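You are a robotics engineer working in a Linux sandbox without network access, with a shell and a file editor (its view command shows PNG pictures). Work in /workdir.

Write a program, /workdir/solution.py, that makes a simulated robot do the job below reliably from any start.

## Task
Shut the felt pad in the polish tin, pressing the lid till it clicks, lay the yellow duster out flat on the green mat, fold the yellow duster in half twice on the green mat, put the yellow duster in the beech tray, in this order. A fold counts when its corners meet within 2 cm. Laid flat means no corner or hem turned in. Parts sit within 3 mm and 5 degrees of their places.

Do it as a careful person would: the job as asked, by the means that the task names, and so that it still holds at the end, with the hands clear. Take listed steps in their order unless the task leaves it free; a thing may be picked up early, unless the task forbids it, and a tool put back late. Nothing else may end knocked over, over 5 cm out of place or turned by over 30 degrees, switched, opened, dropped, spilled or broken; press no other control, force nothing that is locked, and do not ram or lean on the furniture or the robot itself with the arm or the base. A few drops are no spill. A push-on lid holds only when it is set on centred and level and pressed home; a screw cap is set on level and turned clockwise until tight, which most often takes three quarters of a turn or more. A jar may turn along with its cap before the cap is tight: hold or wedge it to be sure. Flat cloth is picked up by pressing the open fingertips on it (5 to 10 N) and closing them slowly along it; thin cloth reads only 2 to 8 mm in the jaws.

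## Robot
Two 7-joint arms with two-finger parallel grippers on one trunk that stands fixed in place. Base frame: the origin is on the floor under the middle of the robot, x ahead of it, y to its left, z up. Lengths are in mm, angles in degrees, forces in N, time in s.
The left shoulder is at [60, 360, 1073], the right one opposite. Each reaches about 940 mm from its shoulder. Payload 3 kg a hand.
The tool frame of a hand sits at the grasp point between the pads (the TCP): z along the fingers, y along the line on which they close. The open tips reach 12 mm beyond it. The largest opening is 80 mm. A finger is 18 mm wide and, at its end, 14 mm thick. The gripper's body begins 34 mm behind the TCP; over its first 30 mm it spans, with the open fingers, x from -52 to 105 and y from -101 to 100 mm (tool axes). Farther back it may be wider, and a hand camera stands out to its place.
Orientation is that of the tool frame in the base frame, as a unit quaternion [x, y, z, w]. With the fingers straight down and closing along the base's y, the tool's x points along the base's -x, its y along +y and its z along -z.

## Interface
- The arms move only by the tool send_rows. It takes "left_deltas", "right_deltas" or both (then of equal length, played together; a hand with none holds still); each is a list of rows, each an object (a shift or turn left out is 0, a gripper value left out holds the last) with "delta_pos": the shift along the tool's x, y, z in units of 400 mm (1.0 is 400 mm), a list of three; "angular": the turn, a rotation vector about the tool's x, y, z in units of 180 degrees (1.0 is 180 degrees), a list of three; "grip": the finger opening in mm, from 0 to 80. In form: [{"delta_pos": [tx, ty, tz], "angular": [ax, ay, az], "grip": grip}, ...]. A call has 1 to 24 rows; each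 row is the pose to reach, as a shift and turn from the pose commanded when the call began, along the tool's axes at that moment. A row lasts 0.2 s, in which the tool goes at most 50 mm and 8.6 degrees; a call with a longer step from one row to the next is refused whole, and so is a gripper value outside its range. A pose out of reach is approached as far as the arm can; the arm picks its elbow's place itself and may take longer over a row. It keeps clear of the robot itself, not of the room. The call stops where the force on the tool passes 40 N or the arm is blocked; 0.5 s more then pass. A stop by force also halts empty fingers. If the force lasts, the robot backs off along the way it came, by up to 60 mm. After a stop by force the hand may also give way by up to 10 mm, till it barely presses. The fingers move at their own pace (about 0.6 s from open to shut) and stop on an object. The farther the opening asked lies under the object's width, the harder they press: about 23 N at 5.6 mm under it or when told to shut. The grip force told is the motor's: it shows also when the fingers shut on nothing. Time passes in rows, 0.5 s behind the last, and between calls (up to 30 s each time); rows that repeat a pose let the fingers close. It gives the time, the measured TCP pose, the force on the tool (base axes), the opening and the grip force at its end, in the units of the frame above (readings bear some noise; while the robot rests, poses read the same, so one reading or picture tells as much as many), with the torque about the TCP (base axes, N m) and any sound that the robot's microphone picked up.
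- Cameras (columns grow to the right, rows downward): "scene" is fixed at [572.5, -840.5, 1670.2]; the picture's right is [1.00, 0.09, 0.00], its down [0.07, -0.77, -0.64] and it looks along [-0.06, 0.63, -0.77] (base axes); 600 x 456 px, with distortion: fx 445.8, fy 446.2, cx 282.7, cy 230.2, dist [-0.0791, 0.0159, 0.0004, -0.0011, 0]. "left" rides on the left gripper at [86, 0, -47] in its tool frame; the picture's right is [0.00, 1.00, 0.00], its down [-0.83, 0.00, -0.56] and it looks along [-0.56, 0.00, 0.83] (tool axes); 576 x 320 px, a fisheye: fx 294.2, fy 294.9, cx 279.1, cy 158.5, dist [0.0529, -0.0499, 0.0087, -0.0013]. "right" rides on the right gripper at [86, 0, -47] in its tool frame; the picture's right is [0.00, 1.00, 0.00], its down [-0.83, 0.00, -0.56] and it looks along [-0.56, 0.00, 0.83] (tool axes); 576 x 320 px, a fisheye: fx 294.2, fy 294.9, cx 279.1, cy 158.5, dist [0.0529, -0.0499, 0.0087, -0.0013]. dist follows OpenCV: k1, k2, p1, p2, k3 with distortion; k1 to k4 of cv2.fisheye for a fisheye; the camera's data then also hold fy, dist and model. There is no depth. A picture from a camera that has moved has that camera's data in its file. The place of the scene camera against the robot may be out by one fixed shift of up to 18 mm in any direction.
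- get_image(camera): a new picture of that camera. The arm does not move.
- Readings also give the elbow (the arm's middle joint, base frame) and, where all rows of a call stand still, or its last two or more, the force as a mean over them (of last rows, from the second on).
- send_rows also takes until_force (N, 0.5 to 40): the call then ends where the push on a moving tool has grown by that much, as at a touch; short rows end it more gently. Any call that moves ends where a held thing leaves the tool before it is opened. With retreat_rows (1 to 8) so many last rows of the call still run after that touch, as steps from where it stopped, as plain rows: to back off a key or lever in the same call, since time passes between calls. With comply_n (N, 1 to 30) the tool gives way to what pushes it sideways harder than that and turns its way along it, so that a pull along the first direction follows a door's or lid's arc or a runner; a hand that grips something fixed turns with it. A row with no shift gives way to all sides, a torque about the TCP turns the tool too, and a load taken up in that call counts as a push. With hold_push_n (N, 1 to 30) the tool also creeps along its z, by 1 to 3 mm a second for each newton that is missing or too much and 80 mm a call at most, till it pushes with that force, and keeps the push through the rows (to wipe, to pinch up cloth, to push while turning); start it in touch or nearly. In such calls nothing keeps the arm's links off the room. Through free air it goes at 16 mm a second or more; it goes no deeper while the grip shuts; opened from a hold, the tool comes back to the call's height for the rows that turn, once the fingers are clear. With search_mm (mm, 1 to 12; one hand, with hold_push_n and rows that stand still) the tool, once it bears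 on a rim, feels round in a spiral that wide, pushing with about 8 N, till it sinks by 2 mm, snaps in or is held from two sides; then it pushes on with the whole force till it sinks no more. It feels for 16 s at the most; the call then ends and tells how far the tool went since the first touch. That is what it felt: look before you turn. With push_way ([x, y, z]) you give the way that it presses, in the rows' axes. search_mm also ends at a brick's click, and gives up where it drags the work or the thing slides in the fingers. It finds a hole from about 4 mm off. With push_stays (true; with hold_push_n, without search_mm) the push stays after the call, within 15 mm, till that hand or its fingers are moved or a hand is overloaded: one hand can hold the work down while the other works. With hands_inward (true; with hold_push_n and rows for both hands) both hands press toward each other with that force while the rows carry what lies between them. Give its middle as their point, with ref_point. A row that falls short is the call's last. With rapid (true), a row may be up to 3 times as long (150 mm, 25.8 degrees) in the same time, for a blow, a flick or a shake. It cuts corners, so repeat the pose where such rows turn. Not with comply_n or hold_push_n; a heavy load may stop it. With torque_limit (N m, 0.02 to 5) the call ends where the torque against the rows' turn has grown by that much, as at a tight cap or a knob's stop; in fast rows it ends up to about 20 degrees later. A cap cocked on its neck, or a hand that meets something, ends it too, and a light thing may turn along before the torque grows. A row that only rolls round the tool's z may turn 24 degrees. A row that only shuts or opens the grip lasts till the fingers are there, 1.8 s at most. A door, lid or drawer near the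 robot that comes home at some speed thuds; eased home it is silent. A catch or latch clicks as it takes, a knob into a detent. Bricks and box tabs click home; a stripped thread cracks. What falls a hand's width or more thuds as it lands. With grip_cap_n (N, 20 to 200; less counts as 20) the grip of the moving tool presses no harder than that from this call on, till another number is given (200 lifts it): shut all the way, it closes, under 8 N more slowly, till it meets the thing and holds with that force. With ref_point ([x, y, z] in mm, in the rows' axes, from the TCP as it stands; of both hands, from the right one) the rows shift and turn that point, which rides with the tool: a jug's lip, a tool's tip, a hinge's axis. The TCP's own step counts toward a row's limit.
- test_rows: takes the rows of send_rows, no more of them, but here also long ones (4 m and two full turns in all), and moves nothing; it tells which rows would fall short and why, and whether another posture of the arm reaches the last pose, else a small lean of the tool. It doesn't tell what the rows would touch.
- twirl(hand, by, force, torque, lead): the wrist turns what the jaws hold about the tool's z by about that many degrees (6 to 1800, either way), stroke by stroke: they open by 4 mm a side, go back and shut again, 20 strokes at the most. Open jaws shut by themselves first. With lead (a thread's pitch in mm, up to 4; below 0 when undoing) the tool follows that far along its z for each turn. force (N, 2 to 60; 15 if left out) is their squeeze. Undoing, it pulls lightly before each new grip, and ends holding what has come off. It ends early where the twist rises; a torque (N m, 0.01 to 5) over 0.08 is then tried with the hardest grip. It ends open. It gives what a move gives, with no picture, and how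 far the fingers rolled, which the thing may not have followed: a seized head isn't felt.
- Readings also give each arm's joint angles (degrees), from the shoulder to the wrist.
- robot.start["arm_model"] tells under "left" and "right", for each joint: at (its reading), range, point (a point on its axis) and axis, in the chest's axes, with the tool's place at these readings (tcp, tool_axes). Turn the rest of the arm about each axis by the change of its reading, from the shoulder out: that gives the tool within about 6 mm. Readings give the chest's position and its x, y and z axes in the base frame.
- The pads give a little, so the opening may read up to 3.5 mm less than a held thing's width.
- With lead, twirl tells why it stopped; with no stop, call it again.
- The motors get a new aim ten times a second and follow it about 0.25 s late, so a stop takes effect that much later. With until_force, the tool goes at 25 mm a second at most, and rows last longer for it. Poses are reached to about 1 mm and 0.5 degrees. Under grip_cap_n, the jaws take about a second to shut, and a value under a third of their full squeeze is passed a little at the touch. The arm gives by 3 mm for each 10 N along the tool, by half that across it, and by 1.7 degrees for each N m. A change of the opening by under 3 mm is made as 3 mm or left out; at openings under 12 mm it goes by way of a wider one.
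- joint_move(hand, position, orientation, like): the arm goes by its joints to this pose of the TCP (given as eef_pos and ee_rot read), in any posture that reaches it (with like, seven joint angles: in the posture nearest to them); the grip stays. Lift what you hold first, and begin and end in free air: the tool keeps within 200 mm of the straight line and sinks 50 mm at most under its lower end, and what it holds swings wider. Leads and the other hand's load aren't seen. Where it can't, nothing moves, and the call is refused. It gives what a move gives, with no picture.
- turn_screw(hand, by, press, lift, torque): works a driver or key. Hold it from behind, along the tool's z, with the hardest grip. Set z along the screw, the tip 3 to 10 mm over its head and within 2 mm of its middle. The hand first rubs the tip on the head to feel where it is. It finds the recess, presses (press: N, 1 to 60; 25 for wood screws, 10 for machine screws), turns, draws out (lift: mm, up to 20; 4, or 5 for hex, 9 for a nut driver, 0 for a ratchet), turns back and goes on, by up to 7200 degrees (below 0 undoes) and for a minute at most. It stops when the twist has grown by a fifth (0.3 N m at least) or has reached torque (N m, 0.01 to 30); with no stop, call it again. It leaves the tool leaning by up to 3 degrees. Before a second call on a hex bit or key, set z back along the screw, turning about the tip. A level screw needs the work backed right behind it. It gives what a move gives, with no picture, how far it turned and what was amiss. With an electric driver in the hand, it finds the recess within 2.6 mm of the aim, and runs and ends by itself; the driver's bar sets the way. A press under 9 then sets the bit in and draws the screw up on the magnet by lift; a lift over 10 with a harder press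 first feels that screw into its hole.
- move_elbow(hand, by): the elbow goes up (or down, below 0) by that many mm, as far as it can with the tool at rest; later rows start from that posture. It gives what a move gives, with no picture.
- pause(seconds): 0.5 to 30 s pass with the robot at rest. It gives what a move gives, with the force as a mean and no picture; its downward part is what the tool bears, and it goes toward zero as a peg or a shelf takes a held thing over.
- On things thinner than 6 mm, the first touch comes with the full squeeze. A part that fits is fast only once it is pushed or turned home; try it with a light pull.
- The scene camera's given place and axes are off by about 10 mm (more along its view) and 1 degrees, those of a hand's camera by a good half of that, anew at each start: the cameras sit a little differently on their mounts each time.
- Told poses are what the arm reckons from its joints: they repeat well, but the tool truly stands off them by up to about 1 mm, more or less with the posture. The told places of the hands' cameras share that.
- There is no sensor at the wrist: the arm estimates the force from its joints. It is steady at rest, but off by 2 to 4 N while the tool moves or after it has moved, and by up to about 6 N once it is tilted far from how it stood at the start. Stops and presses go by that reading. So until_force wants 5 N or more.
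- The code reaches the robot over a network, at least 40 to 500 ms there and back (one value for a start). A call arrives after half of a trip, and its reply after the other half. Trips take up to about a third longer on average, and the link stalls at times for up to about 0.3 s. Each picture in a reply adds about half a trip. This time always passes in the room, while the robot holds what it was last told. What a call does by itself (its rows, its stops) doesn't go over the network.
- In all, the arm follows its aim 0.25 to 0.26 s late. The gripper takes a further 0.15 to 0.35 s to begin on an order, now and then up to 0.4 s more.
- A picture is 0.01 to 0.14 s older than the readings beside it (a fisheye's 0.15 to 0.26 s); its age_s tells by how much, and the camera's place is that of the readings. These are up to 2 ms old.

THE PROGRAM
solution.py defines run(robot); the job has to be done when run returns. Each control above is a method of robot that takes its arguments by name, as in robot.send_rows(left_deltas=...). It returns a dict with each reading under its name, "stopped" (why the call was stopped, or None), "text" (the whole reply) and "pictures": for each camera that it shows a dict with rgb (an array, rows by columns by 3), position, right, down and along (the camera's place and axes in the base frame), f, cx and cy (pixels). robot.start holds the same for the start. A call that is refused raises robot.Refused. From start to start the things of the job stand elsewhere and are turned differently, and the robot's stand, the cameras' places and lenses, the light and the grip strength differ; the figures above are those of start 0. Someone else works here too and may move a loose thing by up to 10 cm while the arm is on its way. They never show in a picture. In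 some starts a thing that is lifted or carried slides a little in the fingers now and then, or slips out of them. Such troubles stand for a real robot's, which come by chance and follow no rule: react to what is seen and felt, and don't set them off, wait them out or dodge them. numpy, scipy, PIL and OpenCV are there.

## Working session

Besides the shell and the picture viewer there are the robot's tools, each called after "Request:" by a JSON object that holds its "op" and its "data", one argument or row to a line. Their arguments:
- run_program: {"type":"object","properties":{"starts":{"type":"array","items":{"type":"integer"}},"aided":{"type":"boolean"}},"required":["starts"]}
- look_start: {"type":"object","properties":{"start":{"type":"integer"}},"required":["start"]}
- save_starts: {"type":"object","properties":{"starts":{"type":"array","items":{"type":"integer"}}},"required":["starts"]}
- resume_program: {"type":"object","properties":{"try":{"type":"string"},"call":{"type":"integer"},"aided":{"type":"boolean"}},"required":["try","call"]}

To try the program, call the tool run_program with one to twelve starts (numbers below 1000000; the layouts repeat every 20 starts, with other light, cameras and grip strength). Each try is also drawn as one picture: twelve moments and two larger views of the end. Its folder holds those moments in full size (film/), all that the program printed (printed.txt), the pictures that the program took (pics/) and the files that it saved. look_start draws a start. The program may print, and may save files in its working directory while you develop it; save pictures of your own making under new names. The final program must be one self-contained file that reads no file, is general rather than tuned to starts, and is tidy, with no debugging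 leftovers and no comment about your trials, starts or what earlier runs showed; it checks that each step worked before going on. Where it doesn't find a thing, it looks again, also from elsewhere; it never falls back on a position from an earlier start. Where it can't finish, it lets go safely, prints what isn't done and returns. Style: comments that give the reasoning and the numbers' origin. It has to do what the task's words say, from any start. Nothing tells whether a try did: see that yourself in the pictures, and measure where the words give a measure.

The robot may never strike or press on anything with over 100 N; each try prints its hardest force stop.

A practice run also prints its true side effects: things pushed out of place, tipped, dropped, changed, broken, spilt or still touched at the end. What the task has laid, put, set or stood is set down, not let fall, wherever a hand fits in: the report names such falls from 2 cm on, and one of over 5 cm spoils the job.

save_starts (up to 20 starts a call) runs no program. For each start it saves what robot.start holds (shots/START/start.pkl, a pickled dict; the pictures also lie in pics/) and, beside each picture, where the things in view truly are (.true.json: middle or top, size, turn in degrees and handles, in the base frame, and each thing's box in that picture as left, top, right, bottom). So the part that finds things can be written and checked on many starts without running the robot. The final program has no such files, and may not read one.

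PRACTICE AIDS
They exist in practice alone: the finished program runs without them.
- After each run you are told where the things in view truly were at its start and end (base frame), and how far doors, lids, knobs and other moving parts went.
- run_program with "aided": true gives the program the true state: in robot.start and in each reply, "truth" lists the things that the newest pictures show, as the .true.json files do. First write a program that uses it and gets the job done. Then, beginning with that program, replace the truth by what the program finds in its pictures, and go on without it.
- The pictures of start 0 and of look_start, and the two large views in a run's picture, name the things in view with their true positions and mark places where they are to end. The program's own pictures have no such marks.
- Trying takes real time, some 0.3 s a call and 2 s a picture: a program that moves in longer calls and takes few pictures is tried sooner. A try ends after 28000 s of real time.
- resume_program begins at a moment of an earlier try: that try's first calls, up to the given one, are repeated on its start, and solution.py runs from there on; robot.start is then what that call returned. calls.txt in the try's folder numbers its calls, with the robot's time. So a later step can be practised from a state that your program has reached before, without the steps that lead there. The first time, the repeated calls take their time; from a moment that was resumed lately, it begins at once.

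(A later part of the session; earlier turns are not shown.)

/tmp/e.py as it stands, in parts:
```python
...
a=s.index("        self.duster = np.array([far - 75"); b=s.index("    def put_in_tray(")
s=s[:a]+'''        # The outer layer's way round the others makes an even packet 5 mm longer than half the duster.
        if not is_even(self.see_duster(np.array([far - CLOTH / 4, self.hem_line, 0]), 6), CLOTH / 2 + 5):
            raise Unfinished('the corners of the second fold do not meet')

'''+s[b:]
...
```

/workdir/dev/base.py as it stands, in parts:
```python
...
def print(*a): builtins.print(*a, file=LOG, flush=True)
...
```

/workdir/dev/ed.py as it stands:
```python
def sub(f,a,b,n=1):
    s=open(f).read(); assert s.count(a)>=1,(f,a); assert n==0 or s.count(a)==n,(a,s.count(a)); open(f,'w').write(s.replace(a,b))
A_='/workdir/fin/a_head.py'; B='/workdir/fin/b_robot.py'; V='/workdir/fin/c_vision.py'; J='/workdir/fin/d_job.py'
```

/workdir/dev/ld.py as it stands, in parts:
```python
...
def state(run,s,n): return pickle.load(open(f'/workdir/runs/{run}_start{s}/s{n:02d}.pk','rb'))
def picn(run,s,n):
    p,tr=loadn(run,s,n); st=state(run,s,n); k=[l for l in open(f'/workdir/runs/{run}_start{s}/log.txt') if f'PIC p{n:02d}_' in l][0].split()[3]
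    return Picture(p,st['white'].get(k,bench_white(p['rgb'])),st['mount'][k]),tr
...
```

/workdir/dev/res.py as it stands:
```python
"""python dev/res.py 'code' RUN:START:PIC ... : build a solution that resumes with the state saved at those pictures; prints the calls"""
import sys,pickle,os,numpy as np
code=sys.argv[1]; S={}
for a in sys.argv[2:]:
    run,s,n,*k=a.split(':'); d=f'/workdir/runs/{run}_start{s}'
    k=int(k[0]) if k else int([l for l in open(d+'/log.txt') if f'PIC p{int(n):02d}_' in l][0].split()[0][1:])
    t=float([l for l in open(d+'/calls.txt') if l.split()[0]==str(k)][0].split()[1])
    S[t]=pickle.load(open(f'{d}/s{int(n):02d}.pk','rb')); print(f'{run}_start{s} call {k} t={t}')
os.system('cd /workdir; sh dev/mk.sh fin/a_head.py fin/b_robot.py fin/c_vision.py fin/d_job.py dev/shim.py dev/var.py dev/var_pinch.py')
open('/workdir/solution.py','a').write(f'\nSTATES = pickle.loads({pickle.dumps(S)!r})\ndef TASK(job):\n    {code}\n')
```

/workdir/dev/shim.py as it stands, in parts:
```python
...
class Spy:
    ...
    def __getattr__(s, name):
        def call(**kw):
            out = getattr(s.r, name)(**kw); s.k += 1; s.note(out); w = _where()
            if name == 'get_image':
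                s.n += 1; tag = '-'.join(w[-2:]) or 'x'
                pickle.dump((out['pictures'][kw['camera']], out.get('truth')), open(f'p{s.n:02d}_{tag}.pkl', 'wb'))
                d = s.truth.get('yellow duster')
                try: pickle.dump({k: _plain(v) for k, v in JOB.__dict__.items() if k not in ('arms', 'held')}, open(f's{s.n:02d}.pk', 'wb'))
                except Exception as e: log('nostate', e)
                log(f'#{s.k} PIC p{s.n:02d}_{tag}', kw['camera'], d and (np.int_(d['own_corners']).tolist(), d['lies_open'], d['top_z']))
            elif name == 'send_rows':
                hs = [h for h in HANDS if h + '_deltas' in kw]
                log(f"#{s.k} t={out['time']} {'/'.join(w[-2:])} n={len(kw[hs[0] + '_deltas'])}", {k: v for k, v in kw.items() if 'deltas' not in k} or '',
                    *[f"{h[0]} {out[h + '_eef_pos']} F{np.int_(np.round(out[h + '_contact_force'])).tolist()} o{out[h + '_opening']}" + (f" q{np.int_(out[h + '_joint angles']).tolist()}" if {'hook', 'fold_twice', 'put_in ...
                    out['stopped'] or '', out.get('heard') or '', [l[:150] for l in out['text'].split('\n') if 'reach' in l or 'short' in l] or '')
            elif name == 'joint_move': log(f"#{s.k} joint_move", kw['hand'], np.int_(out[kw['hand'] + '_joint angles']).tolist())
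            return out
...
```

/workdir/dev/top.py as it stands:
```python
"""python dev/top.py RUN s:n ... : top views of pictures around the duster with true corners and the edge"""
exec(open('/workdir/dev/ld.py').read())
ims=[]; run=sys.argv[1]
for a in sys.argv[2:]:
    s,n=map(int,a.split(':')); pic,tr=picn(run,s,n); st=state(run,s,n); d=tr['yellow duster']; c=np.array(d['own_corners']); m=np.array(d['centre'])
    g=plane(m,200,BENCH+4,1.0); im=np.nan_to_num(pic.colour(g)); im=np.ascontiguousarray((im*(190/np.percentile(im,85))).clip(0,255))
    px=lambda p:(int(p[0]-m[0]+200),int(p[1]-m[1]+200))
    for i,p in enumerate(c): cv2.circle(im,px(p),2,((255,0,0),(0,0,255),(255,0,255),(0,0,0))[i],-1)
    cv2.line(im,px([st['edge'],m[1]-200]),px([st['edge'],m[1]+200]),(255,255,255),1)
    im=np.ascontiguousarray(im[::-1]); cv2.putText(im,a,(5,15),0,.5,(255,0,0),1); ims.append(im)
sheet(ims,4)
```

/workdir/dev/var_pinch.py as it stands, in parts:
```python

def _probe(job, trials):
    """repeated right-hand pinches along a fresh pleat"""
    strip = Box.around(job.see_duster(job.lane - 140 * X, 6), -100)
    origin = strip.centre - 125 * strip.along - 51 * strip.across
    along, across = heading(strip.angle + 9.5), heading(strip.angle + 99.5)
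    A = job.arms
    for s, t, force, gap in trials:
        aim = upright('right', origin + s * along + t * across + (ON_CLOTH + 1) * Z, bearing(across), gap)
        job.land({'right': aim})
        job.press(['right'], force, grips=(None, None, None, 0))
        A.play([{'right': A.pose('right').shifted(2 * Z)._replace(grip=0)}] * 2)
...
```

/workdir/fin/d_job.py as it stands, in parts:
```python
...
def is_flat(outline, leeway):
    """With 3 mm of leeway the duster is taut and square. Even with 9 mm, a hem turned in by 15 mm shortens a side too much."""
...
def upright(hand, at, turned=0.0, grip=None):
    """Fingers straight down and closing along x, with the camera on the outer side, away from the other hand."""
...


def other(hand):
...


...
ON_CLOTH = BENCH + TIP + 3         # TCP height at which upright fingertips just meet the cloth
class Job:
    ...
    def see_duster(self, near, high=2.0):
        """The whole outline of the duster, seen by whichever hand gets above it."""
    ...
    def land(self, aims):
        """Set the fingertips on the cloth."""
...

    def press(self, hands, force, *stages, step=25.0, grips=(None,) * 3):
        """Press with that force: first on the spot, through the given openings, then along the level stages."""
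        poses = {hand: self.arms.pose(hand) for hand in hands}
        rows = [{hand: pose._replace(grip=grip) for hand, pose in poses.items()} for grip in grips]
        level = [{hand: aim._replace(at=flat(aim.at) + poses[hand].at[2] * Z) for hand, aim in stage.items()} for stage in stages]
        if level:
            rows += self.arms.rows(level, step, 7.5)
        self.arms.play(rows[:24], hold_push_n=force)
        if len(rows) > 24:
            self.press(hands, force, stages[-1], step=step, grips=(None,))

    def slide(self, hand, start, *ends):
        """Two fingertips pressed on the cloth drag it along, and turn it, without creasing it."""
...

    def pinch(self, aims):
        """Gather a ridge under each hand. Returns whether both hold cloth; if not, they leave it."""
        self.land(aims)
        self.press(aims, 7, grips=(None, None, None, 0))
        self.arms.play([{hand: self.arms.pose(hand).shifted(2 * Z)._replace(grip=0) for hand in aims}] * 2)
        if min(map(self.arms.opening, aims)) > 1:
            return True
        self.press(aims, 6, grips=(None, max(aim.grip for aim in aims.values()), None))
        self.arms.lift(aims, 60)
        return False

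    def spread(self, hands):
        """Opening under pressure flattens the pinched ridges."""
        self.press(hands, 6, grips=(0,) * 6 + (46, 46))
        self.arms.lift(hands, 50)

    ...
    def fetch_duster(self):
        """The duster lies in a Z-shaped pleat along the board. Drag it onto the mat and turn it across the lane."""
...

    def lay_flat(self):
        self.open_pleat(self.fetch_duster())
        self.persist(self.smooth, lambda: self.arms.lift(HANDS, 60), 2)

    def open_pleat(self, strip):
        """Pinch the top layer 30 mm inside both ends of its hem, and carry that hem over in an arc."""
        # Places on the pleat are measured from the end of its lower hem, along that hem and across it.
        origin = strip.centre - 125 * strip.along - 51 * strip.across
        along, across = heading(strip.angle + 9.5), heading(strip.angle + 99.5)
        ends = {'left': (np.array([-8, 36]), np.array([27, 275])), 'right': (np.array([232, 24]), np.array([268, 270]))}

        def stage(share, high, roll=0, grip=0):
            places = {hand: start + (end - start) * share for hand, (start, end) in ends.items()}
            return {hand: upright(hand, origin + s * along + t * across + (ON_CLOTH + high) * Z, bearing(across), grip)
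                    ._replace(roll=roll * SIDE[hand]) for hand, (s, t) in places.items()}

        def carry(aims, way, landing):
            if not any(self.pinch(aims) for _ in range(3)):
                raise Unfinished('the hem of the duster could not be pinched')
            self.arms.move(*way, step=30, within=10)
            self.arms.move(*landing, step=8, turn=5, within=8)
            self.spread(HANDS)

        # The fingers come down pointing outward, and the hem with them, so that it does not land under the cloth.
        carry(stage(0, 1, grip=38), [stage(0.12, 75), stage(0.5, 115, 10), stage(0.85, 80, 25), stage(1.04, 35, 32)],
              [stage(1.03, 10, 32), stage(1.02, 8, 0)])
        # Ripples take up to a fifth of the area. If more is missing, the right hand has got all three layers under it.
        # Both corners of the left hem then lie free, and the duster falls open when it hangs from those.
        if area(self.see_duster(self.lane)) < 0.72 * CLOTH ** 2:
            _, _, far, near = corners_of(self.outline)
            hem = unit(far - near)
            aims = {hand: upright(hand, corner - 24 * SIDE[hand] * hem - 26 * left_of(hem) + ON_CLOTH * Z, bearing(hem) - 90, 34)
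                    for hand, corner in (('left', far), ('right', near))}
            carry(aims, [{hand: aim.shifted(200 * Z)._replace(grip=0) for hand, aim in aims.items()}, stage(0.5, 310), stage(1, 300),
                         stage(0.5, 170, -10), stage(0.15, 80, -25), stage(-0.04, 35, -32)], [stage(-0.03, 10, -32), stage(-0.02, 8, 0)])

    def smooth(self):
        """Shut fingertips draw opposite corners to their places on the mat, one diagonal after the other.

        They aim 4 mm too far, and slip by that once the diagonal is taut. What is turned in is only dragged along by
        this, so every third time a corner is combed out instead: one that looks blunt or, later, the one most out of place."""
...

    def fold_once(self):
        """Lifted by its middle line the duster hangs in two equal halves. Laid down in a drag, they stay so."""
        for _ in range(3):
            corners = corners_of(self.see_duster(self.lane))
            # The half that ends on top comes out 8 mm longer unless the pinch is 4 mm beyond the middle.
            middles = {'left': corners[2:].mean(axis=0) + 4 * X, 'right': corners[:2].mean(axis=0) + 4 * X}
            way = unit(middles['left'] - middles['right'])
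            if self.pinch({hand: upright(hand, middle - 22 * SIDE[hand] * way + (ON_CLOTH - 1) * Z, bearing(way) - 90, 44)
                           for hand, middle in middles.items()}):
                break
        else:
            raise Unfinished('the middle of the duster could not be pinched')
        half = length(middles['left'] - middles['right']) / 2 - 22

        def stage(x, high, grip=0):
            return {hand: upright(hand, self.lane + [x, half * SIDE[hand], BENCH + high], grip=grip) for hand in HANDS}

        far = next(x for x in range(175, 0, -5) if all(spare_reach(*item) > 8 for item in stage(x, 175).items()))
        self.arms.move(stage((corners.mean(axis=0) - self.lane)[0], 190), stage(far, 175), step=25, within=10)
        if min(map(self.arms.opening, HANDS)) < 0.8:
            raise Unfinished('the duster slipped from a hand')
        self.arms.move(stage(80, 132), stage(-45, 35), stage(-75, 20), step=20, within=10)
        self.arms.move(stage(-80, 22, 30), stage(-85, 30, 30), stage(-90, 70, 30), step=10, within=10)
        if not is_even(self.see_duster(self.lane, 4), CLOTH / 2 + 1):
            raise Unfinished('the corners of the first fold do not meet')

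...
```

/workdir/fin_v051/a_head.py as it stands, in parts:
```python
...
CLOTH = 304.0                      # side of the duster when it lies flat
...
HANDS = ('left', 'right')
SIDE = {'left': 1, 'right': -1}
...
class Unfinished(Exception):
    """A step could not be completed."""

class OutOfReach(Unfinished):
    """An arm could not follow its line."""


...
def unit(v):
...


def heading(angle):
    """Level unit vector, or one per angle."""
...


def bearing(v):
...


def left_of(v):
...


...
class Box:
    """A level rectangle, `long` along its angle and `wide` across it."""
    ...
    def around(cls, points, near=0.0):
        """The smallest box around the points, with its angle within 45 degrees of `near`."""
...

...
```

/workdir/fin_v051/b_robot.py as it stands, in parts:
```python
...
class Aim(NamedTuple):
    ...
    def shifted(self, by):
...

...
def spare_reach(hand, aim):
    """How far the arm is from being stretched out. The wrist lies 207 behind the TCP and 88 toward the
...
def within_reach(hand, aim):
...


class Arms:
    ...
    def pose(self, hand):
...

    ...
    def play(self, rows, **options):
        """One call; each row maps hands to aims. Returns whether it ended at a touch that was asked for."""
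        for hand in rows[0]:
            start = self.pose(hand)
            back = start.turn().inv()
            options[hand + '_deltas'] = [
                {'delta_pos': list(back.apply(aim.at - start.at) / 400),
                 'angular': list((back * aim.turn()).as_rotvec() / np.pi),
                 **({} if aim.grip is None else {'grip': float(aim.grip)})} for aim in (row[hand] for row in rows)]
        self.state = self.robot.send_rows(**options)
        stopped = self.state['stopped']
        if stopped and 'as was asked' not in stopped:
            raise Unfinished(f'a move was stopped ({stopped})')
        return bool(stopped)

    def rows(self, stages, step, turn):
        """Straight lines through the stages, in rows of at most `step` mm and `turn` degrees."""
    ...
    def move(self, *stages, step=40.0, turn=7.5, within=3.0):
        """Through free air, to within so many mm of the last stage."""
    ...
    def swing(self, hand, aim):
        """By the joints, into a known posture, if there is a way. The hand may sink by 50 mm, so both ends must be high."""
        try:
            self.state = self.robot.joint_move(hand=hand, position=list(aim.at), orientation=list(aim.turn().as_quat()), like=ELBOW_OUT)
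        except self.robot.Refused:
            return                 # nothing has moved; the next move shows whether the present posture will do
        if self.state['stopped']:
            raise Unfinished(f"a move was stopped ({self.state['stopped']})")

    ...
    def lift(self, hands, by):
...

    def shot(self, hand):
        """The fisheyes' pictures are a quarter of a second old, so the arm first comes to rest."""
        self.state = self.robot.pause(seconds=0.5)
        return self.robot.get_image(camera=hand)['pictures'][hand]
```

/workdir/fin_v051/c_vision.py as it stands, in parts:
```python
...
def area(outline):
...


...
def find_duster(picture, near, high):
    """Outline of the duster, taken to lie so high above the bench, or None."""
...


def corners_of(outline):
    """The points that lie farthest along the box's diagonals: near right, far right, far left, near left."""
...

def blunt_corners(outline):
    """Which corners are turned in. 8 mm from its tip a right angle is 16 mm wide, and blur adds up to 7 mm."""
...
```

```bash
cd /workdir; cp -r fin fin_v070; python - <<'E'
exec(open('/workdir/dev/ed.py').read())
s=open(J).read(); a=s.index("    def lay_flat(self):"); b=s.index("    def fold_once(self):")
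s=s[:a]+'''    def lay_flat(self):
        self.open_pleat(self.fetch_duster())
        for _ in range(5):
            if self.smooth():
                return
            self.lay_again()
        raise Unfinished('the duster does not lie flat')

    def along_hem(self, x, high, roll=0):
        """Both hands on a hem that runs across the lane, x beyond its middle. They hold 30 mm inside the corners, with 4 mm of slack."""
        return {hand: upright(hand, self.lane + [x, 120 * SIDE[hand], ON_CLOTH + high], grip=0)._replace(roll=roll * SIDE[hand])
                for hand in HANDS}

    def lay_hem(self, side, *way):
        """Carry the hem along the way and lay it on the mat's far (1) or near (-1) side.

        The fingers come down pointing outward, and the hem with them, so that it does not land under the cloth."""
        self.arms.move(*way, self.along_hem(67 * side, 80, 25 * side), self.along_hem(114 * side, 35, 32 * side), step=30, within=10)
        self.arms.move(self.along_hem(111 * side, 10, 32 * side), self.along_hem(109 * side, 8), step=8, turn=5, within=8)
        self.spread(HANDS)

    def open_pleat(self, strip):
        """Pinch the top layer 30 mm inside both ends of its hem, and carry that hem over in an arc."""
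        # Places on the pleat are measured from the end of its lower hem, along that hem and across it.
        origin = strip.centre - 125 * strip.along - 51 * strip.across
        along, across = heading(strip.angle + 9.5), heading(strip.angle + 99.5)
        aims = {hand: upright(hand, origin + s * along + t * across + (ON_CLOTH + 1) * Z, bearing(across), 38)
                for hand, (s, t) in zip(HANDS, ((-8, 36), (232, 24)))}
        self.pinch(lambda: aims, 'the top layer of the duster')
        self.lay_hem(1, {hand: aim.shifted(29 * X - 4 * Y + 74 * Z)._replace(grip=0) for hand, aim in aims.items()},
                     self.along_hem(-18, 115, 10))

    def lay_again(self):
        """What is turned in or pleated falls open when the duster hangs from the two corners of a hem that lies free."""
        corners = corners_of(self.outline)
        if area(self.outline) < 0.6 * CLOTH ** 2:
            # Only the right hand pinches over three layers. If it got them all, the left hem is the free one.
            side, left, right = -1, 2, 3
        else:
            # A corner that is turned in lies nearest to the middle; the hem across from it is taken.
            worst = np.argmin(np.linalg.norm(corners - Box.around(self.outline).centre, axis=1))
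            side, left, right = (1, 2, 1) if worst in (0, 3) else (-1, 3, 0)
        hem = unit(corners[left] - corners[right])
        aims = {hand: upright(hand, corners[end] + 29 * (side * left_of(hem) - SIDE[hand] * hem) + ON_CLOTH * Z, bearing(hem) - 90, 38)
                for hand, end in zip(HANDS, (left, right))}
        self.pinch(lambda: aims, 'a hem of the duster')
        hanging = {hand: within_reach(hand, aim) for hand, aim in self.along_hem(-130 * side, 300).items()}
        self.arms.move({hand: aim.shifted(200 * Z)._replace(grip=0) for hand, aim in aims.items()},
                       self.along_hem(0, 320), hanging, step=20, within=10)
        self.arms.rest(2)          # until it has stopped swinging
        self.arms.move(self.along_hem(-60 * side, 245), step=12, within=10)
        self.lay_hem(side, self.along_hem(0, 175, 10 * side))

    def smooth(self):
        """Shut fingertips draw opposite corners to their places on the mat, one diagonal after the other.

        They aim 4 mm too far, and slip by that once the diagonal is taut. Returns whether the duster lies flat;
        what is turned in is only dragged along."""
        square = Box(self.lane, 0, CLOTH + 6, CLOTH + 6).corners()
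        for stroke in range(9):
            outline = self.see_duster(self.lane)
            corners, blunt = corners_of(outline), blunt_corners(outline)
            if not blunt and is_flat(outline, np.clip(stroke + 1, 3, 9)) and max(map(self.mat.gap, corners)) < -2:
                return True
            # Ripples take up to a fifth of the area, and a stroke along each diagonal draws most of them out.
            if area(outline) < (0.7 if stroke < 2 else 0.9) * CLOTH ** 2 or blunt and stroke > 2 or stroke == 8:
                return False
            ends = {'left': 3, 'right': 1} if stroke % 2 else {'left': 2, 'right': 0}
            way = unit(corners[ends['left']] - corners[ends['right']])
            aims = {hand: upright(hand, corners[end] - 32 * SIDE[hand] * way + ON_CLOTH * Z, grip=0) for hand, end in ends.items()}
            self.land(aims)
            self.press(HANDS, 5, {hand: aims[hand].shifted(square[end] - corners[end]) for hand, end in ends.items()}, step=4)
            self.arms.lift(HANDS, 60)

'''+s[b:]
open(J,'w').write(s)
E
python - <<'E'
exec(open('/workdir/dev/ld.py').read())
exec(open('/workdir/fin/d_job.py').read().split('def is_flat')[1].join(['def is_flat','']).split('def is_even')[0])
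import os
for d in sorted(glob.glob('/workdir/runs/04[34]_start*')+glob.glob('/workdir/runs/05[23]_start*')):
    run,s=os.path.basename(d).split('_start'); out=[]
    for f in sorted(glob.glob(d+'/p*smooth-see_duster.pkl'))[:7]:
        n=int(os.path.basename(f)[1:3]); pic,tr=picn(run,s,n); o=find_duster(pic,np.array(tr['yellow duster']['centre'])*[1,1,0],2)
        out.append(f"{area(o)/304**2:.2f}{''.join('b%d'%i for i in blunt_corners(o))}")
    print(run,s,n,' '.join(out))
E
```

```text
043 200 34 0.87 0.93 1.00 1.01
043 201 35 0.94 0.99 1.01
043 202 35 0.91b1 0.97 1.00
043 203 36 0.89 0.95 0.98 1.01
043 204 35 0.91 0.98 1.01
043 205 35 0.92 0.98 1.01
043 206 35 0.95 0.98 1.01
043 207 40 0.91 0.97 1.01
043 208 35 0.95 0.99 1.02
043 209 36 0.92 0.94 0.99 1.01
043 210 36 0.96 0.99 1.01
043 211 34 0.86 0.98 1.00 1.01
044 212 35 0.93 0.99 1.01
044 213 37 0.88 0.91 1.00 1.01
044 214 34 0.91 0.93 0.99 1.01
044 215 35 0.94 0.98 1.01
044 216 36 0.94 0.98 1.01
044 217 38 0.92 0.95 1.00
044 218 35 0.91b2 0.97 1.00
044 219 40 0.95 0.97 1.00
044 221 36 0.94 0.93b2 0.98 1.01
044 223 39 0.94b2 0.96b2 0.97b2 0.97b2 0.98b2 0.99b2 0.98b2
044 224 38 0.89 0.89 0.95 1.00
044 230 35 0.88b1 0.91 1.00
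052 213 28 0.91b1 0.91 0.98 1.01
052 223 27 0.94b2 0.96 1.00 1.00
052 240 24 0.95 0.98 1.01
052 243 26 0.93b2 0.97 1.00
052 245 27 0.90 0.92 1.01 1.02
052 252 26 0.83 0.98 1.00
052 255 27 0.87 0.91 0.99 1.00
052 258 27 0.89 0.96 0.99 1.01
053 260 34 0.89 0.91 0.98 1.01
053 262 37 0.88 0.89 0.96 0.99
053 264 36 0.88 0.91b2 0.97 1.00
053 266 41 0.45b0b1b2 0.48b1 0.64b0b1 0.65b0b1
053 267 36 0.90 0.88 0.98 1.01
053 269 36 0.89 0.90 0.95 1.00
053 270 36 0.88 0.90 0.97 1.00
053 271 33 0.90 0.99 1.01
053 272 36 0.90 0.89 0.96 1.00
053 274 33 0.88 0.98 1.01
053 275 35 0.95 0.99 1.01
053 277 36 0.88b1 0.89 0.96 0.99
```

```bash
cd /workdir; python - <<'E'
exec(open('/workdir/dev/ed.py').read())
s=open(J).read(); a=s.index("    def pinch(self, aims):"); b=s.index("    def spread(self, hands):")
s=s[:a]+'''    def pinch(self, aims, what):
        """Gather a ridge under each hand, first with the least force that does, so as to leave lower layers alone."""
        for force in (5, 7, 7, 8):
            self.land(aims)
            self.press(HANDS, force, grips=(None, None, None, 0))
            self.arms.play([{hand: self.arms.pose(hand).shifted(2 * Z)._replace(grip=0) for hand in HANDS}] * 2)
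            if min(map(self.arms.opening, HANDS)) > 1:
                return
            self.spread()
        raise Unfinished(f'{what} could not be pinched')

'''+s[b:]
open(J,'w').write(s)
sub(J,'''    def spread(self, hands):
        """Opening under pressure flattens the pinched ridges."""
        self.press(hands, 6, grips=(0,) * 6 + (46, 46))
        self.arms.lift(hands, 50)''','''    def spread(self):
        """Opening under pressure flattens the pinched ridges."""
        self.press(HANDS, 6, grips=(0,) * 6 + (46, 46))
        self.arms.lift(HANDS, 50)''')
sub(J,"self.spread(HANDS)","self.spread()")
sub(J,"self.pinch(lambda: aims,","self.pinch(aims,",2)
sub(J,'''        for _ in range(3):
            corners = corners_of(self.see_duster(self.lane))
            # The half that ends on top comes out 8 mm longer unless the pinch is 4 mm beyond the middle.
            middles = {'left': corners[2:].mean(axis=0) + 4 * X, 'right': corners[:2].mean(axis=0) + 4 * X}
            way = unit(middles['left'] - middles['right'])
            if self.pinch({hand: upright(hand, middle - 22 * SIDE[hand] * way + (ON_CLOTH - 1) * Z, bearing(way) - 90, 44)
                           for hand, middle in middles.items()}):
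                break
        else:
            raise Unfinished('the middle of the duster could not be pinched')
''','''        corners = corners_of(self.outline)
        # The half that ends on top comes out 8 mm longer unless the pinch is 4 mm beyond the middle.
        middles = {'left': corners[2:].mean(axis=0) + 4 * X, 'right': corners[:2].mean(axis=0) + 4 * X}
        way = unit(middles['left'] - middles['right'])
        self.pinch({hand: upright(hand, middle - 22 * SIDE[hand] * way + (ON_CLOTH - 1) * Z, bearing(way) - 90, 44)
                    for hand, middle in middles.items()}, 'the middle of the duster')
''')
sub(J,'''        self.arms.play(rows[:24], hold_push_n=force)
''','''        try:
            self.arms.play(rows[:24], hold_push_n=force)
        except Stopped:
            return                 # the push overshot; what that leaves undone shows in the jaws or in the next picture
''')
sub(A_,'''class OutOfReach(Unfinished):''','''class Stopped(Unfinished):
    """The robot broke off a move."""


class OutOfReach(Unfinished):''')
sub(B,"raise Unfinished(f'a move was stopped ({stopped})')","raise Stopped(f'a move was stopped ({stopped})')")
sub(B,"""raise Unfinished(f"a move was stopped ({self.state['stopped']})")""","""raise Stopped(f"a move was stopped ({self.state['stopped']})")""")
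sub(B,'''    def shot(self, hand):
        """The fisheyes' pictures are a quarter of a second old, so the arm first comes to rest."""
        self.state = self.robot.pause(seconds=0.5)
''','''    def rest(self, seconds):
        self.state = self.robot.pause(seconds=seconds)

    def shot(self, hand):
        """The fisheyes' pictures are a quarter of a second old, so the arm first comes to rest."""
        self.rest(0.5)
''')
E
sed -i 's# dev/var_pinch.py##' dev/res.py; python dev/res.py "job.open_pleat=lambda s:None; job.fetch_duster=lambda:None; job.lay_flat()" 053:266:37:185 044:223:35 067:266:3
```

```text
053_start266 call 185 t=323.7
044_start223 call 192 t=280.8
067_start266 call 40 t=74.5
```

Request:
{"op": "resume_program", "data": {
  "try": "053_start266",
  "call": 185,
  "aided": true
}}

```text
start 266: the program ran to its end; ended at 392 s after 28 calls; force stops 0; side effects: none; picture: runs/071_start266/film.png
truly, at the start (base frame, mm): polish tin middle [787.0, -346.0, 760.0], turned 105.0 degrees; felt pad middle [702.0, -525.0, 749.0], turned -6.0 degrees; red tin lid middle [544.0, -532.0, 748.0], turned 169.0 degrees; yellow duster middle [516.0, 184.0, 765.0], its own corners [[393.0, 129.0, 761.0], [346.0, 195.0, 761.0], [642.0, 242.0, 773.0], [688.0, 169.0, 761.0]], 37% lying open; green mat top [538.0, -100.0, 740.0], turned -90.0 degrees; beech tray top [520.0, -326.0, 746.0], turned -94.0 degrees; polished walnut board middle [509.0, 154.0, 750.0], turned -97.0 degrees; raised ash panel middle [563.0, 385.0, 808.0], turned -90.0 degrees; beech tray middle [520.0, -326.0, 753.0], turned -94.0 degrees; raised ash panel middle [633.0, 385.0, 808.0], turned -90.0 degrees; oak end rail middle [418.0, 360.0, 750.0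], turned -91.0 degrees; oak double grooved rail middle [418.0, 430.0, 750.0], turned -88.0 degrees
truly, at the end (base frame, mm): polish tin middle [791.0, -346.0, 760.0], turned 107.0 degrees; red tin lid middle [791.0, -346.0, 778.0], turned 174.0 degrees; yellow duster middle [517.0, -97.0, 748.0], its own corners [[386.0, -245.0, 741.0], [415.0, 21.0, 741.0], [571.0, 15.0, 741.0], [636.0, -214.0, 741.0]], 60% lying open; green mat top [538.0, -100.0, 740.0], turned -90.0 degrees; beech tray top [520.0, -436.0, 746.0], turned -90.0 degrees; polished walnut board middle [509.0, 154.0, 750.0], turned -97.0 degrees; raised ash panel middle [563.0, 385.0, 808.0], turned -90.0 degrees; raised ash panel middle [633.0, 385.0, 808.0], turned -90.0 degrees; oak end rail middle [418.0, 360.0, 750.0], turned -91.0 degrees; beech tray middle [520.0, -436.0, 753.0], turned -90.0 degrees
Unfinished: a place is out of reach
```

```bash
cd /workdir; cat > dev/seq.sh <<'E'
#!/bin/sh
# sh dev/seq.sh RUN START [max] : top views of the duster's pictures in a try
cd /workdir; rm -f viz/a.png
python dev/top.py $1 $(ls runs/$1_start$2/p*see_duster.pkl | head -${3:-8} | sed "s/.*\/p\([0-9]*\)_.*/$2:\1/")
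E
grep -a "PIC\|/pinch\|short\|stopped" runs/071_start266/log.txt | cut -c1-160; sh dev/seq.sh 071 266
```

```text
#6 PIC p01_smooth-see_duster right ([[455, -105, 741], [666, 12, 741], [663, -291, 741], [538, -251, 741]], 0.47, 767.0)
#11 t=348.5 lay_again/pinch n=2  l [639.1, -23.2, 755.1] F[0, 3, 3] o3.8 r [499.5, -111.6, 753.5] F[1, 1, 2] o2.6   
#25 PIC p02_smooth-see_duster right ([[386, -245, 741], [415, 21, 741], [571, 15, 741], [636, -214, 741]], 0.6, 778.0)
#26 t=389.7 pinch/land n=20  l [595.4, -12.8, 889.6] F[0, 0, 0] o38.5 r [431.7, -39.1, 892.3] F[0, 0, -1] o38.2   ['left hand out of reach, approached as far as
#27 t=390.8 pinch/land n=7  l [595.9, -14.9, 884.9] F[0, 0, 1] o38.5 r [430.0, -36.8, 876.8] F[0, -1, -1] o38.2   ['left hand out of reach, approached as far as
#28 t=392.0 pinch/land n=6  l [596.5, -16.3, 884.1] F[0, 2, 1] o38.5 r [427.7, -35.5, 861.3] F[-1, 0, 0] o38.2   ['left hand out of reach, approached as far as Traceback (most recent call last):
  File "/workdir/dev/top.py", line 5, in <module>
    s,n=map(int,a.split(':')); pic,tr=picn(run,s,n); st=state(run,s,n); d=tr['yellow duster']; c=np.array(d['own_corners']); m=np.array(d['centre'])
                                      ~~~~^^^^^^^^^
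  File "<string>", line 15, in picn
  File "<string>", line 13, in state
EOFError: Ran out of input
```

View /workdir/viz/a.png

```text
The path /workdir/viz/a.png does not exist. Please provide a valid path.
```

```bash
cd /workdir; sed -i "s/if k not in ('arms', 'held')}/if k not in ('arms', 'held') and not callable(v)}/" dev/shim.py; for n in 01 02; do cp runs/053_start266/s37.pk runs/071_start266/s$n.pk; done; sh dev/seq.sh 071 266; ls runs/071_start266/film
```

```text
00_323s.png
01_323s.png
02_340s.png
03_340s.png
04_340s.png
05_359s.png
06_359s.png
07_378s.png
08_378s.png
09_378s.png
10_392s.png
11_392s.png
```

View /workdir/viz/a.png

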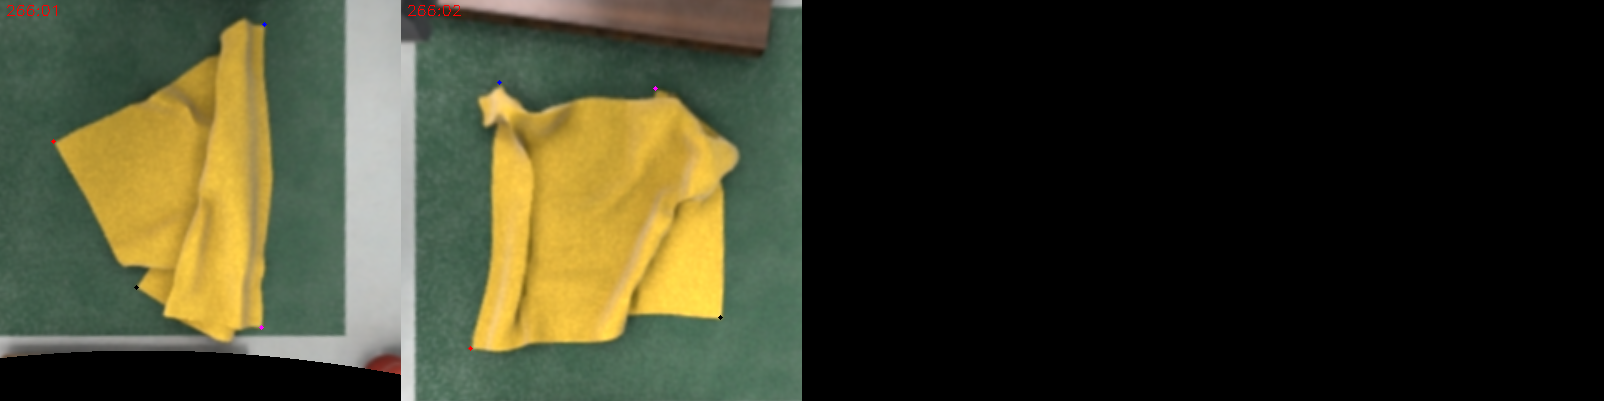

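```bash
cd /workdir; python - <<'E'
exec(open('/workdir/dev/ed.py').read())
sub(J,'''        hanging = {hand: within_reach(hand, aim) for hand, aim in self.along_hem(-130 * side, 300).items()}
        self.arms.move({hand: aim.shifted(200 * Z)._replace(grip=0) for hand, aim in aims.items()},
                       self.along_hem(0, 320), hanging, step=20, within=10)
        self.arms.rest(2)          # until it has stopped swinging
        self.arms.move(self.along_hem(-60 * side, 245), step=12, within=10)
        self.lay_hem(side, self.along_hem(0, 175, 10 * side))
''','''        # 265 mm of cloth hang from the hands, so it has to touch down that far from where the hem will land.
        start = next(x for x in range(170, 0, -5) if all(spare_reach(*item) > 8 for item in self.along_hem(-x * side, 285).items()))
        self.arms.move({hand: aim.shifted(200 * Z)._replace(grip=0) for hand, aim in aims.items()},
                       self.along_hem(0, 320), self.along_hem(-start * side, 285), step=20, within=10)
        self.arms.rest(2)          # until it has stopped swinging
        self.arms.move(self.along_hem((12 - start) * side, 255), self.along_hem(-60 * side, 205), step=10, within=10)
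        self.lay_hem(side, self.along_hem(10 * side, 150, 10 * side))
''')
sub(J,'''        for _ in range(5):
            if self.smooth():
                return
            self.lay_again()''','''        for attempt in range(5):
            if self.smooth():
                return
            self.lay_again(not attempt and area(self.outline) < 0.7 * CLOTH ** 2)''')
sub(J,"def lay_again(self):","def lay_again(self, still_pleated):")
sub(J,"if area(self.outline) < 0.6 * CLOTH ** 2:","if still_pleated:")
E
python dev/res.py "job.open_pleat=lambda s:None; job.fetch_duster=lambda:None; job.lay_flat()" 053:266:37:185 044:223:35
```

```text
053_start266 call 185 t=323.7
044_start223 call 192 t=280.8
```

Request:
{"op": "resume_program", "data": {
  "try": "053_start266",
  "call": 185,
  "aided": true
}}

```text
start 266: the program ran to its end; ended at 758 s after 179 calls; force stops 0; side effects: none; picture: runs/072_start266/film.png
truly, at the start (base frame, mm): polish tin middle [787.0, -346.0, 760.0], turned 105.0 degrees; felt pad middle [702.0, -525.0, 749.0], turned -6.0 degrees; red tin lid middle [544.0, -532.0, 748.0], turned 169.0 degrees; yellow duster middle [516.0, 184.0, 765.0], its own corners [[393.0, 129.0, 761.0], [346.0, 195.0, 761.0], [642.0, 242.0, 773.0], [688.0, 169.0, 761.0]], 37% lying open; green mat top [538.0, -100.0, 740.0], turned -90.0 degrees; beech tray top [520.0, -326.0, 746.0], turned -94.0 degrees; polished walnut board middle [509.0, 154.0, 750.0], turned -97.0 degrees; raised ash panel middle [563.0, 385.0, 808.0], turned -90.0 degrees; beech tray middle [520.0, -326.0, 753.0], turned -94.0 degrees; raised ash panel middle [633.0, 385.0, 808.0], turned -90.0 degrees; oak end rail middle [418.0, 360.0, 750.0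], turned -91.0 degrees; oak double grooved rail middle [418.0, 430.0, 750.0], turned -88.0 degrees
truly, at the end (base frame, mm): polish tin middle [791.0, -346.0, 760.0], turned 107.0 degrees; red tin lid middle [791.0, -346.0, 778.0], turned 174.0 degrees; yellow duster middle [514.0, -122.0, 743.0], its own corners [[390.0, -275.0, 744.0], [420.0, 21.0, 748.0], [660.0, -37.0, 741.0], [639.0, -280.0, 741.0]], 77% lying open; green mat top [538.0, -100.0, 740.0], turned -90.0 degrees; beech tray top [520.0, -436.0, 746.0], turned -90.0 degrees; polished walnut board middle [509.0, 154.0, 750.0], turned -97.0 degrees; beech tray middle [520.0, -436.0, 753.0], turned -90.0 degrees; oak end rail middle [418.0, 360.0, 750.0], turned -91.0 degrees; raised ash panel middle [563.0, 385.0, 808.0], turned -90.0 degrees
Unfinished: the duster does not lie flat
```

Request:
{"op": "resume_program", "data": {
  "try": "044_start223",
  "call": 192,
  "aided": true
}}

```text
start 223: the program ran to its end; ended at 445 s after 93 calls; force stops 0; side effects: none; picture: runs/073_start223/film.png
truly, at the start (base frame, mm): polish tin middle [797.0, -227.0, 760.0], turned -96.0 degrees; felt pad middle [684.0, -434.0, 749.0], turned 109.0 degrees; red tin lid middle [732.0, -544.0, 748.0], turned -136.0 degrees; yellow duster middle [570.0, 139.0, 765.0], its own corners [[476.0, 42.0, 761.0], [407.0, 86.0, 761.0], [666.0, 239.0, 774.0], [735.0, 188.0, 761.0]], 38% lying open; green mat top [538.0, -100.0, 740.0], turned -90.0 degrees; beech tray top [509.0, -421.0, 746.0], turned -93.0 degrees; polished walnut board middle [570.0, 139.0, 750.0], turned -69.0 degrees; beech tray middle [509.0, -421.0, 753.0], turned -93.0 degrees; raised ash panel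 middle [563.0, 385.0, 808.0], turned -90.0 degrees; raised ash panel middle [633.0, 385.0, 808.0], turned -90.0 degrees; oak end rail middle [418.0, 360.0, 750.0], turned -91.0 degrees; oak double grooved rail middle [418.0, 430.0, 750.0], turned -88.0 degrees
truly, at the end (base frame, mm): polish tin middle [799.0, -227.0, 760.0], turned -97.0 degrees; felt pad middle [800.0, -227.0, 770.0], turned 125.0 degrees; red tin lid middle [799.0, -227.0, 778.0], turned -143.0 degrees; yellow duster middle [542.0, -133.0, 741.0], its own corners [[390.0, 28.0, 741.0], [695.0, 23.0, 741.0], [691.0, -286.0, 741.0], [385.0, -282.0, 741.0]], 100% lying open; green mat top [538.0, -100.0, 740.0], turned -90.0 degrees; beech tray top [509.0, -438.0, 746.0], turned -90.0 degrees; raised ash panel middle [563.0, 385.0, 808.0], turned -90.0 degrees; raised ash panel middle [633.0, 385.0, 808.0], turned -90.0 degrees; oak end rail middle [418.0, 360.0, 750.0], turned -91.0 degrees; polished walnut board middle [569.0, 166.0, 750.0], turned -76.0 degrees; oak double grooved rail middle [418.0, 430.0, 750.0], turned -88.0 degrees; oak end rail middle [418.0, 500.0, 750.0], turned -85.0 degrees
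```

```bash
cd /workdir; grep -a "PIC\|/pinch\|short\|stopped" runs/072_start266/log.txt | cut -c1-150; echo; grep -a "PIC\|/pinch\|short\|stopped" runs/073_start223/log.txt | cut -c1-150; sh dev/seq.sh 072 266
```

```text
#6 PIC p01_smooth-see_duster right ([[455, -105, 741], [666, 12, 741], [663, -291, 741], [538, -251, 741]], 0.47, 767.0)
#11 t=348.5 lay_again/pinch n=2  l [639.1, -23.2, 755.1] F[0, 3, 3] o3.8 r [499.5, -111.6, 753.5] F[1, 1, 2] o2.6   
#25 PIC p02_smooth-see_duster right ([[391, -247, 741], [425, 21, 759], [654, 32, 741], [667, -243, 741]], 0.75, 778.0)
#36 PIC p03_smooth-see_duster right ([[387, -275, 741], [440, 7, 754], [686, 20, 741], [680, -258, 741]], 0.8, 766.0)
#47 PIC p04_smooth-see_duster right ([[386, -269, 741], [411, 26, 743], [663, 3, 741], [689, -279, 741]], 0.85, 763.0)
#51 t=441.3 lay_again/pinch n=2  l [437.8, -7.9, 756.5] F[-1, 0, -1] o3.5 r [418.4, -241.3, 754.2] F[0, 2, 0] o2.3   
#65 PIC p05_smooth-see_duster right ([[392, -281, 744], [375, 11, 741], [653, -30, 741], [641, -274, 741]], 0.78, 758.0)
#76 PIC p06_smooth-see_duster right ([[393, -262, 741], [405, 12, 741], [691, -6, 741], [651, -243, 741]], 0.73, 764.0)
#87 PIC p07_smooth-see_duster right ([[382, -247, 741], [416, 46, 754], [685, -26, 741], [676, -265, 741]], 0.85, 754.0)
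#91 t=535.6 lay_again/pinch n=2  l [435.6, 17.5, 756.0] F[0, 1, 1] o2.2 r [416.8, -220.6, 754.9] F[-2, 0, -1] o2.6   
#105 PIC p08_smooth-see_duster right ([[392, -277, 745], [401, 9, 764], [646, -27, 741], [642, -272, 741]], 0.77, 767.0)
#116 PIC p09_smooth-see_duster right ([[388, -256, 741], [411, 10, 754], [688, -6, 741], [652, -244, 741]], 0.73, 767.0)
#128 PIC p10_smooth-see_duster right ([[385, -272, 741], [402, 26, 753], [674, -30, 741], [681, -269, 741]], 0.86, 753.0)
#132 t=632.2 lay_again/pinch n=2  l [416.5, -9.4, 755.1] F[0, -1, 2] o4.2 r [416.9, -242.5, 754.7] F[1, 1, -1] o2.6   
#146 PIC p11_smooth-see_duster right ([[393, -276, 746], [388, 22, 757], [646, -22, 741], [643, -265, 741]], 0.76, 765.0)
#157 PIC p12_smooth-see_duster right ([[391, -254, 741], [417, 9, 758], [688, -5, 741], [655, -242, 741]], 0.73, 763.0)
#167 PIC p13_smooth-see_duster right ([[384, -269, 741], [394, 27, 759], [664, -26, 741], [672, -262, 741]], 0.83, 759.0)
#171 t=726.0 lay_again/pinch n=2  l [412.5, 1.2, 756.0] F[-1, 0, 2] o3.5 r [415.7, -239.0, 754.0] F[-1, -1, 0] o2.7   

#3 PIC p01_smooth-see_duster right ([[381, 23, 741], [672, 12, 741], [695, -283, 741], [388, -277, 741]], 0.98, 753.0)
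#14 PIC p02_smooth-see_duster right ([[403, 25, 741], [693, 8, 741], [691, -288, 741], [386, -276, 741]], 0.98, 747.0)
#25 PIC p03_smooth-see_duster right ([[383, 24, 741], [675, 10, 741], [694, -286, 741], [386, -278, 741]], 1.0, 752.0)
#37 PIC p04_smooth-see_duster right ([[400, 25, 741], [690, 9, 741], [692, -287, 741], [387, -278, 741]], 0.99, 747.0)
#41 t=351.6 lay_again/pinch n=2  l [429.3, -5.7, 754.4] F[0, 0, 0] o2.2 r [419.4, -249.5, 754.2] F[2, -2, 1] o2.5   
#55 PIC p05_smooth-see_duster right ([[420, 30, 741], [673, -3, 741], [639, -309, 741], [382, -274, 742]], 0.87, 768.0)
#58 PIC p06_smooth-see_duster right ([[420, 30, 741], [673, -3, 741], [639, -309, 741], [382, -274, 742]], 0.87, 768.0)
#70 PIC p07_smooth-see_duster right ([[402, 32, 741], [691, 25, 741], [660, -274, 741], [386, -270, 741]], 0.89, 754.0)
#81 PIC p08_smooth-see_duster right ([[377, 22, 741], [681, 23, 741], [695, -284, 741], [393, -287, 741]], 0.98, 754.0)
#93 PIC p09_smooth-see_duster right ([[390, 28, 741], [695, 23, 741], [691, -286, 741], [385, -282, 741]], 1.0, 748.0)
```

View /workdir/viz/a.png

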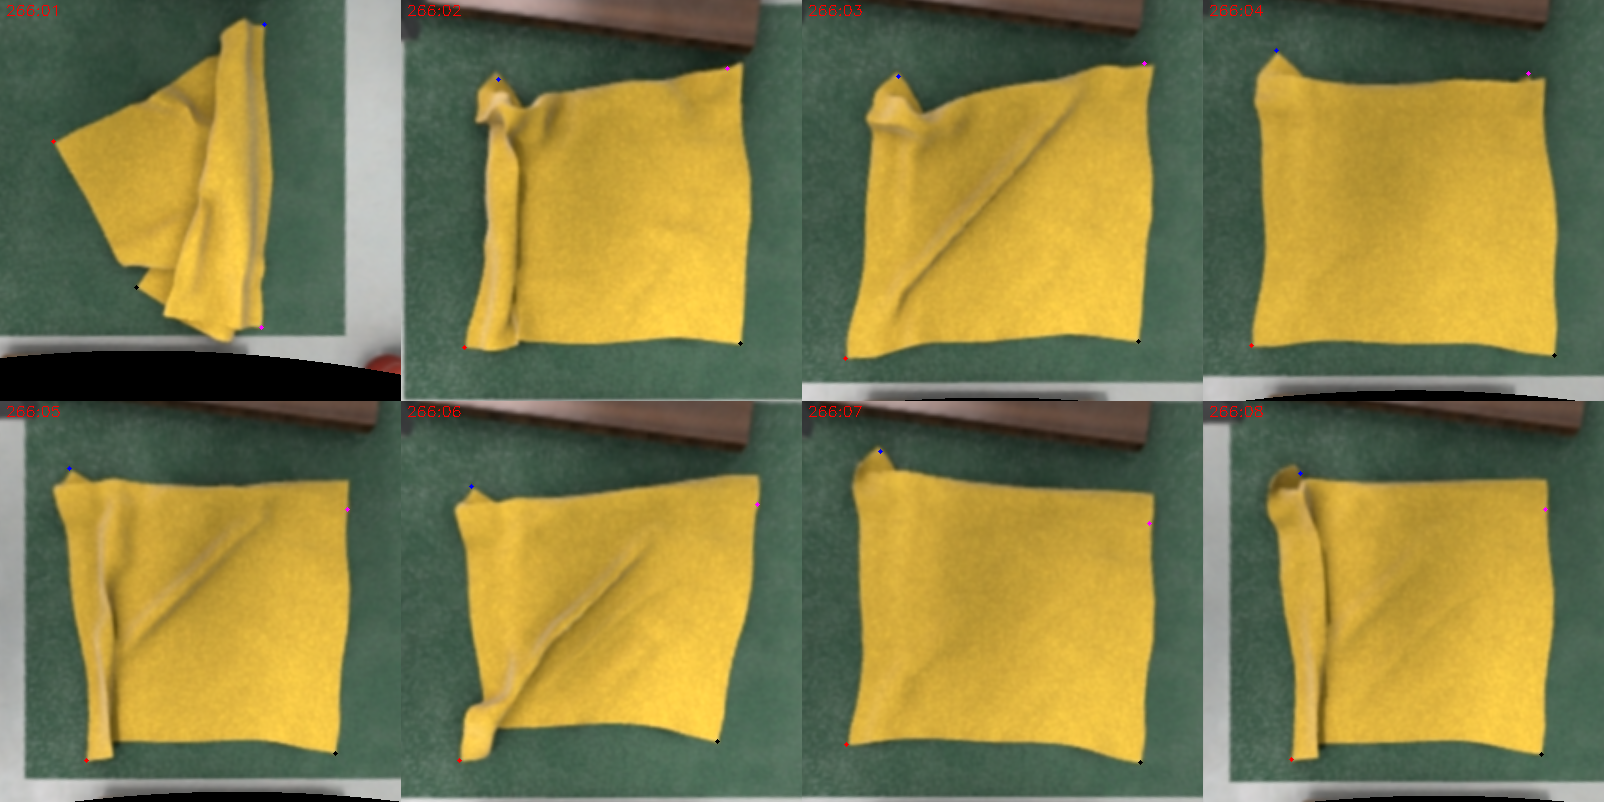

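```bash
cd /workdir; python - <<'E'
exec(open('/workdir/dev/ed.py').read())
sub(J,'''        self.pinch(aims, 'a hem of the duster')
''','''        if still_pleated:          # turned any other way, the left hand would gather the fold beside it too
            aims['left'] = self.along_hem(105, 0)['left']._replace(grip=38)
        self.pinch(aims, 'a hem of the duster')
''')
E
python dev/res.py "job.open_pleat=lambda s:None; job.fetch_duster=lambda:None; job.lay_flat()" 053:266:37:185
```

```text
053_start266 call 185 t=323.7
```

Request:
{"op": "resume_program", "data": {
  "try": "053_start266",
  "call": 185,
  "aided": true
}}

```text
start 266: the program ran to its end; ended at 431 s after 48 calls; force stops 0; side effects: none; picture: runs/074_start266/film.png
truly, at the start (base frame, mm): polish tin middle [787.0, -346.0, 760.0], turned 105.0 degrees; felt pad middle [702.0, -525.0, 749.0], turned -6.0 degrees; red tin lid middle [544.0, -532.0, 748.0], turned 169.0 degrees; yellow duster middle [516.0, 184.0, 765.0], its own corners [[393.0, 129.0, 761.0], [346.0, 195.0, 761.0], [642.0, 242.0, 773.0], [688.0, 169.0, 761.0]], 37% lying open; green mat top [538.0, -100.0, 740.0], turned -90.0 degrees; beech tray top [520.0, -326.0, 746.0], turned -94.0 degrees; polished walnut board middle [509.0, 154.0, 750.0], turned -97.0 degrees; raised ash panel middle [563.0, 385.0, 808.0], turned -90.0 degrees; beech tray middle [520.0, -326.0, 753.0], turned -94.0 degrees; raised ash panel middle [633.0, 385.0, 808.0], turned -90.0 degrees; oak end rail middle [418.0, 360.0, 750.0], turned -91.0 degrees; oak double grooved rail middle [418.0, 430.0, 750.0], turned -88.0 degrees
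truly, at the end (base frame, mm): polish tin middle [791.0, -346.0, 760.0], turned 107.0 degrees; red tin lid middle [791.0, -346.0, 778.0], turned 174.0 degrees; yellow duster middle [540.0, -126.0, 741.0], its own corners [[385.0, -283.0, 742.0], [381.0, 23.0, 741.0], [687.0, 29.0, 741.0], [694.0, -281.0, 741.0]], 100% lying open; green mat top [538.0, -100.0, 740.0], turned -90.0 degrees; beech tray top [520.0, -436.0, 746.0], turned -90.0 degrees; raised ash panel middle [563.0, 385.0, 808.0], turned -90.0 degrees; raised ash panel middle [633.0, 385.0, 808.0], turned -90.0 degrees; oak end rail middle [418.0, 360.0, 750.0], turned -91.0 degrees; polished walnut board middle [509.0, 154.0, 750.0], turned -97.0 degrees; oak double grooved rail middle [418.0, 430.0, 750.0], turned -88.0 degrees
```

```bash
cd /workdir; grep -a "PIC\|/pinch\|short\|stopped" runs/074_start266/log.txt | cut -c1-150; sh dev/seq.sh 074 266
```

```text
#6 PIC p01_smooth-see_duster right ([[455, -105, 741], [666, 12, 741], [663, -291, 741], [538, -251, 741]], 0.47, 767.0)
#11 t=347.8 lay_again/pinch n=2  l [644.7, -7.1, 754.8] F[0, 1, 2] o2.3 r [498.8, -112.9, 754.3] F[1, -1, 0] o2.0   
#26 PIC p02_smooth-see_duster right ([[381, -248, 742], [426, 37, 741], [683, 41, 741], [683, -264, 741]], 0.93, 762.0)
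#37 PIC p03_smooth-see_duster right ([[381, -280, 742], [408, 27, 741], [695, 29, 741], [689, -278, 741]], 0.98, 757.0)
#48 PIC p04_smooth-see_duster right ([[385, -283, 742], [381, 23, 741], [687, 29, 741], [694, -281, 741]], 1.0, 747.0)
```

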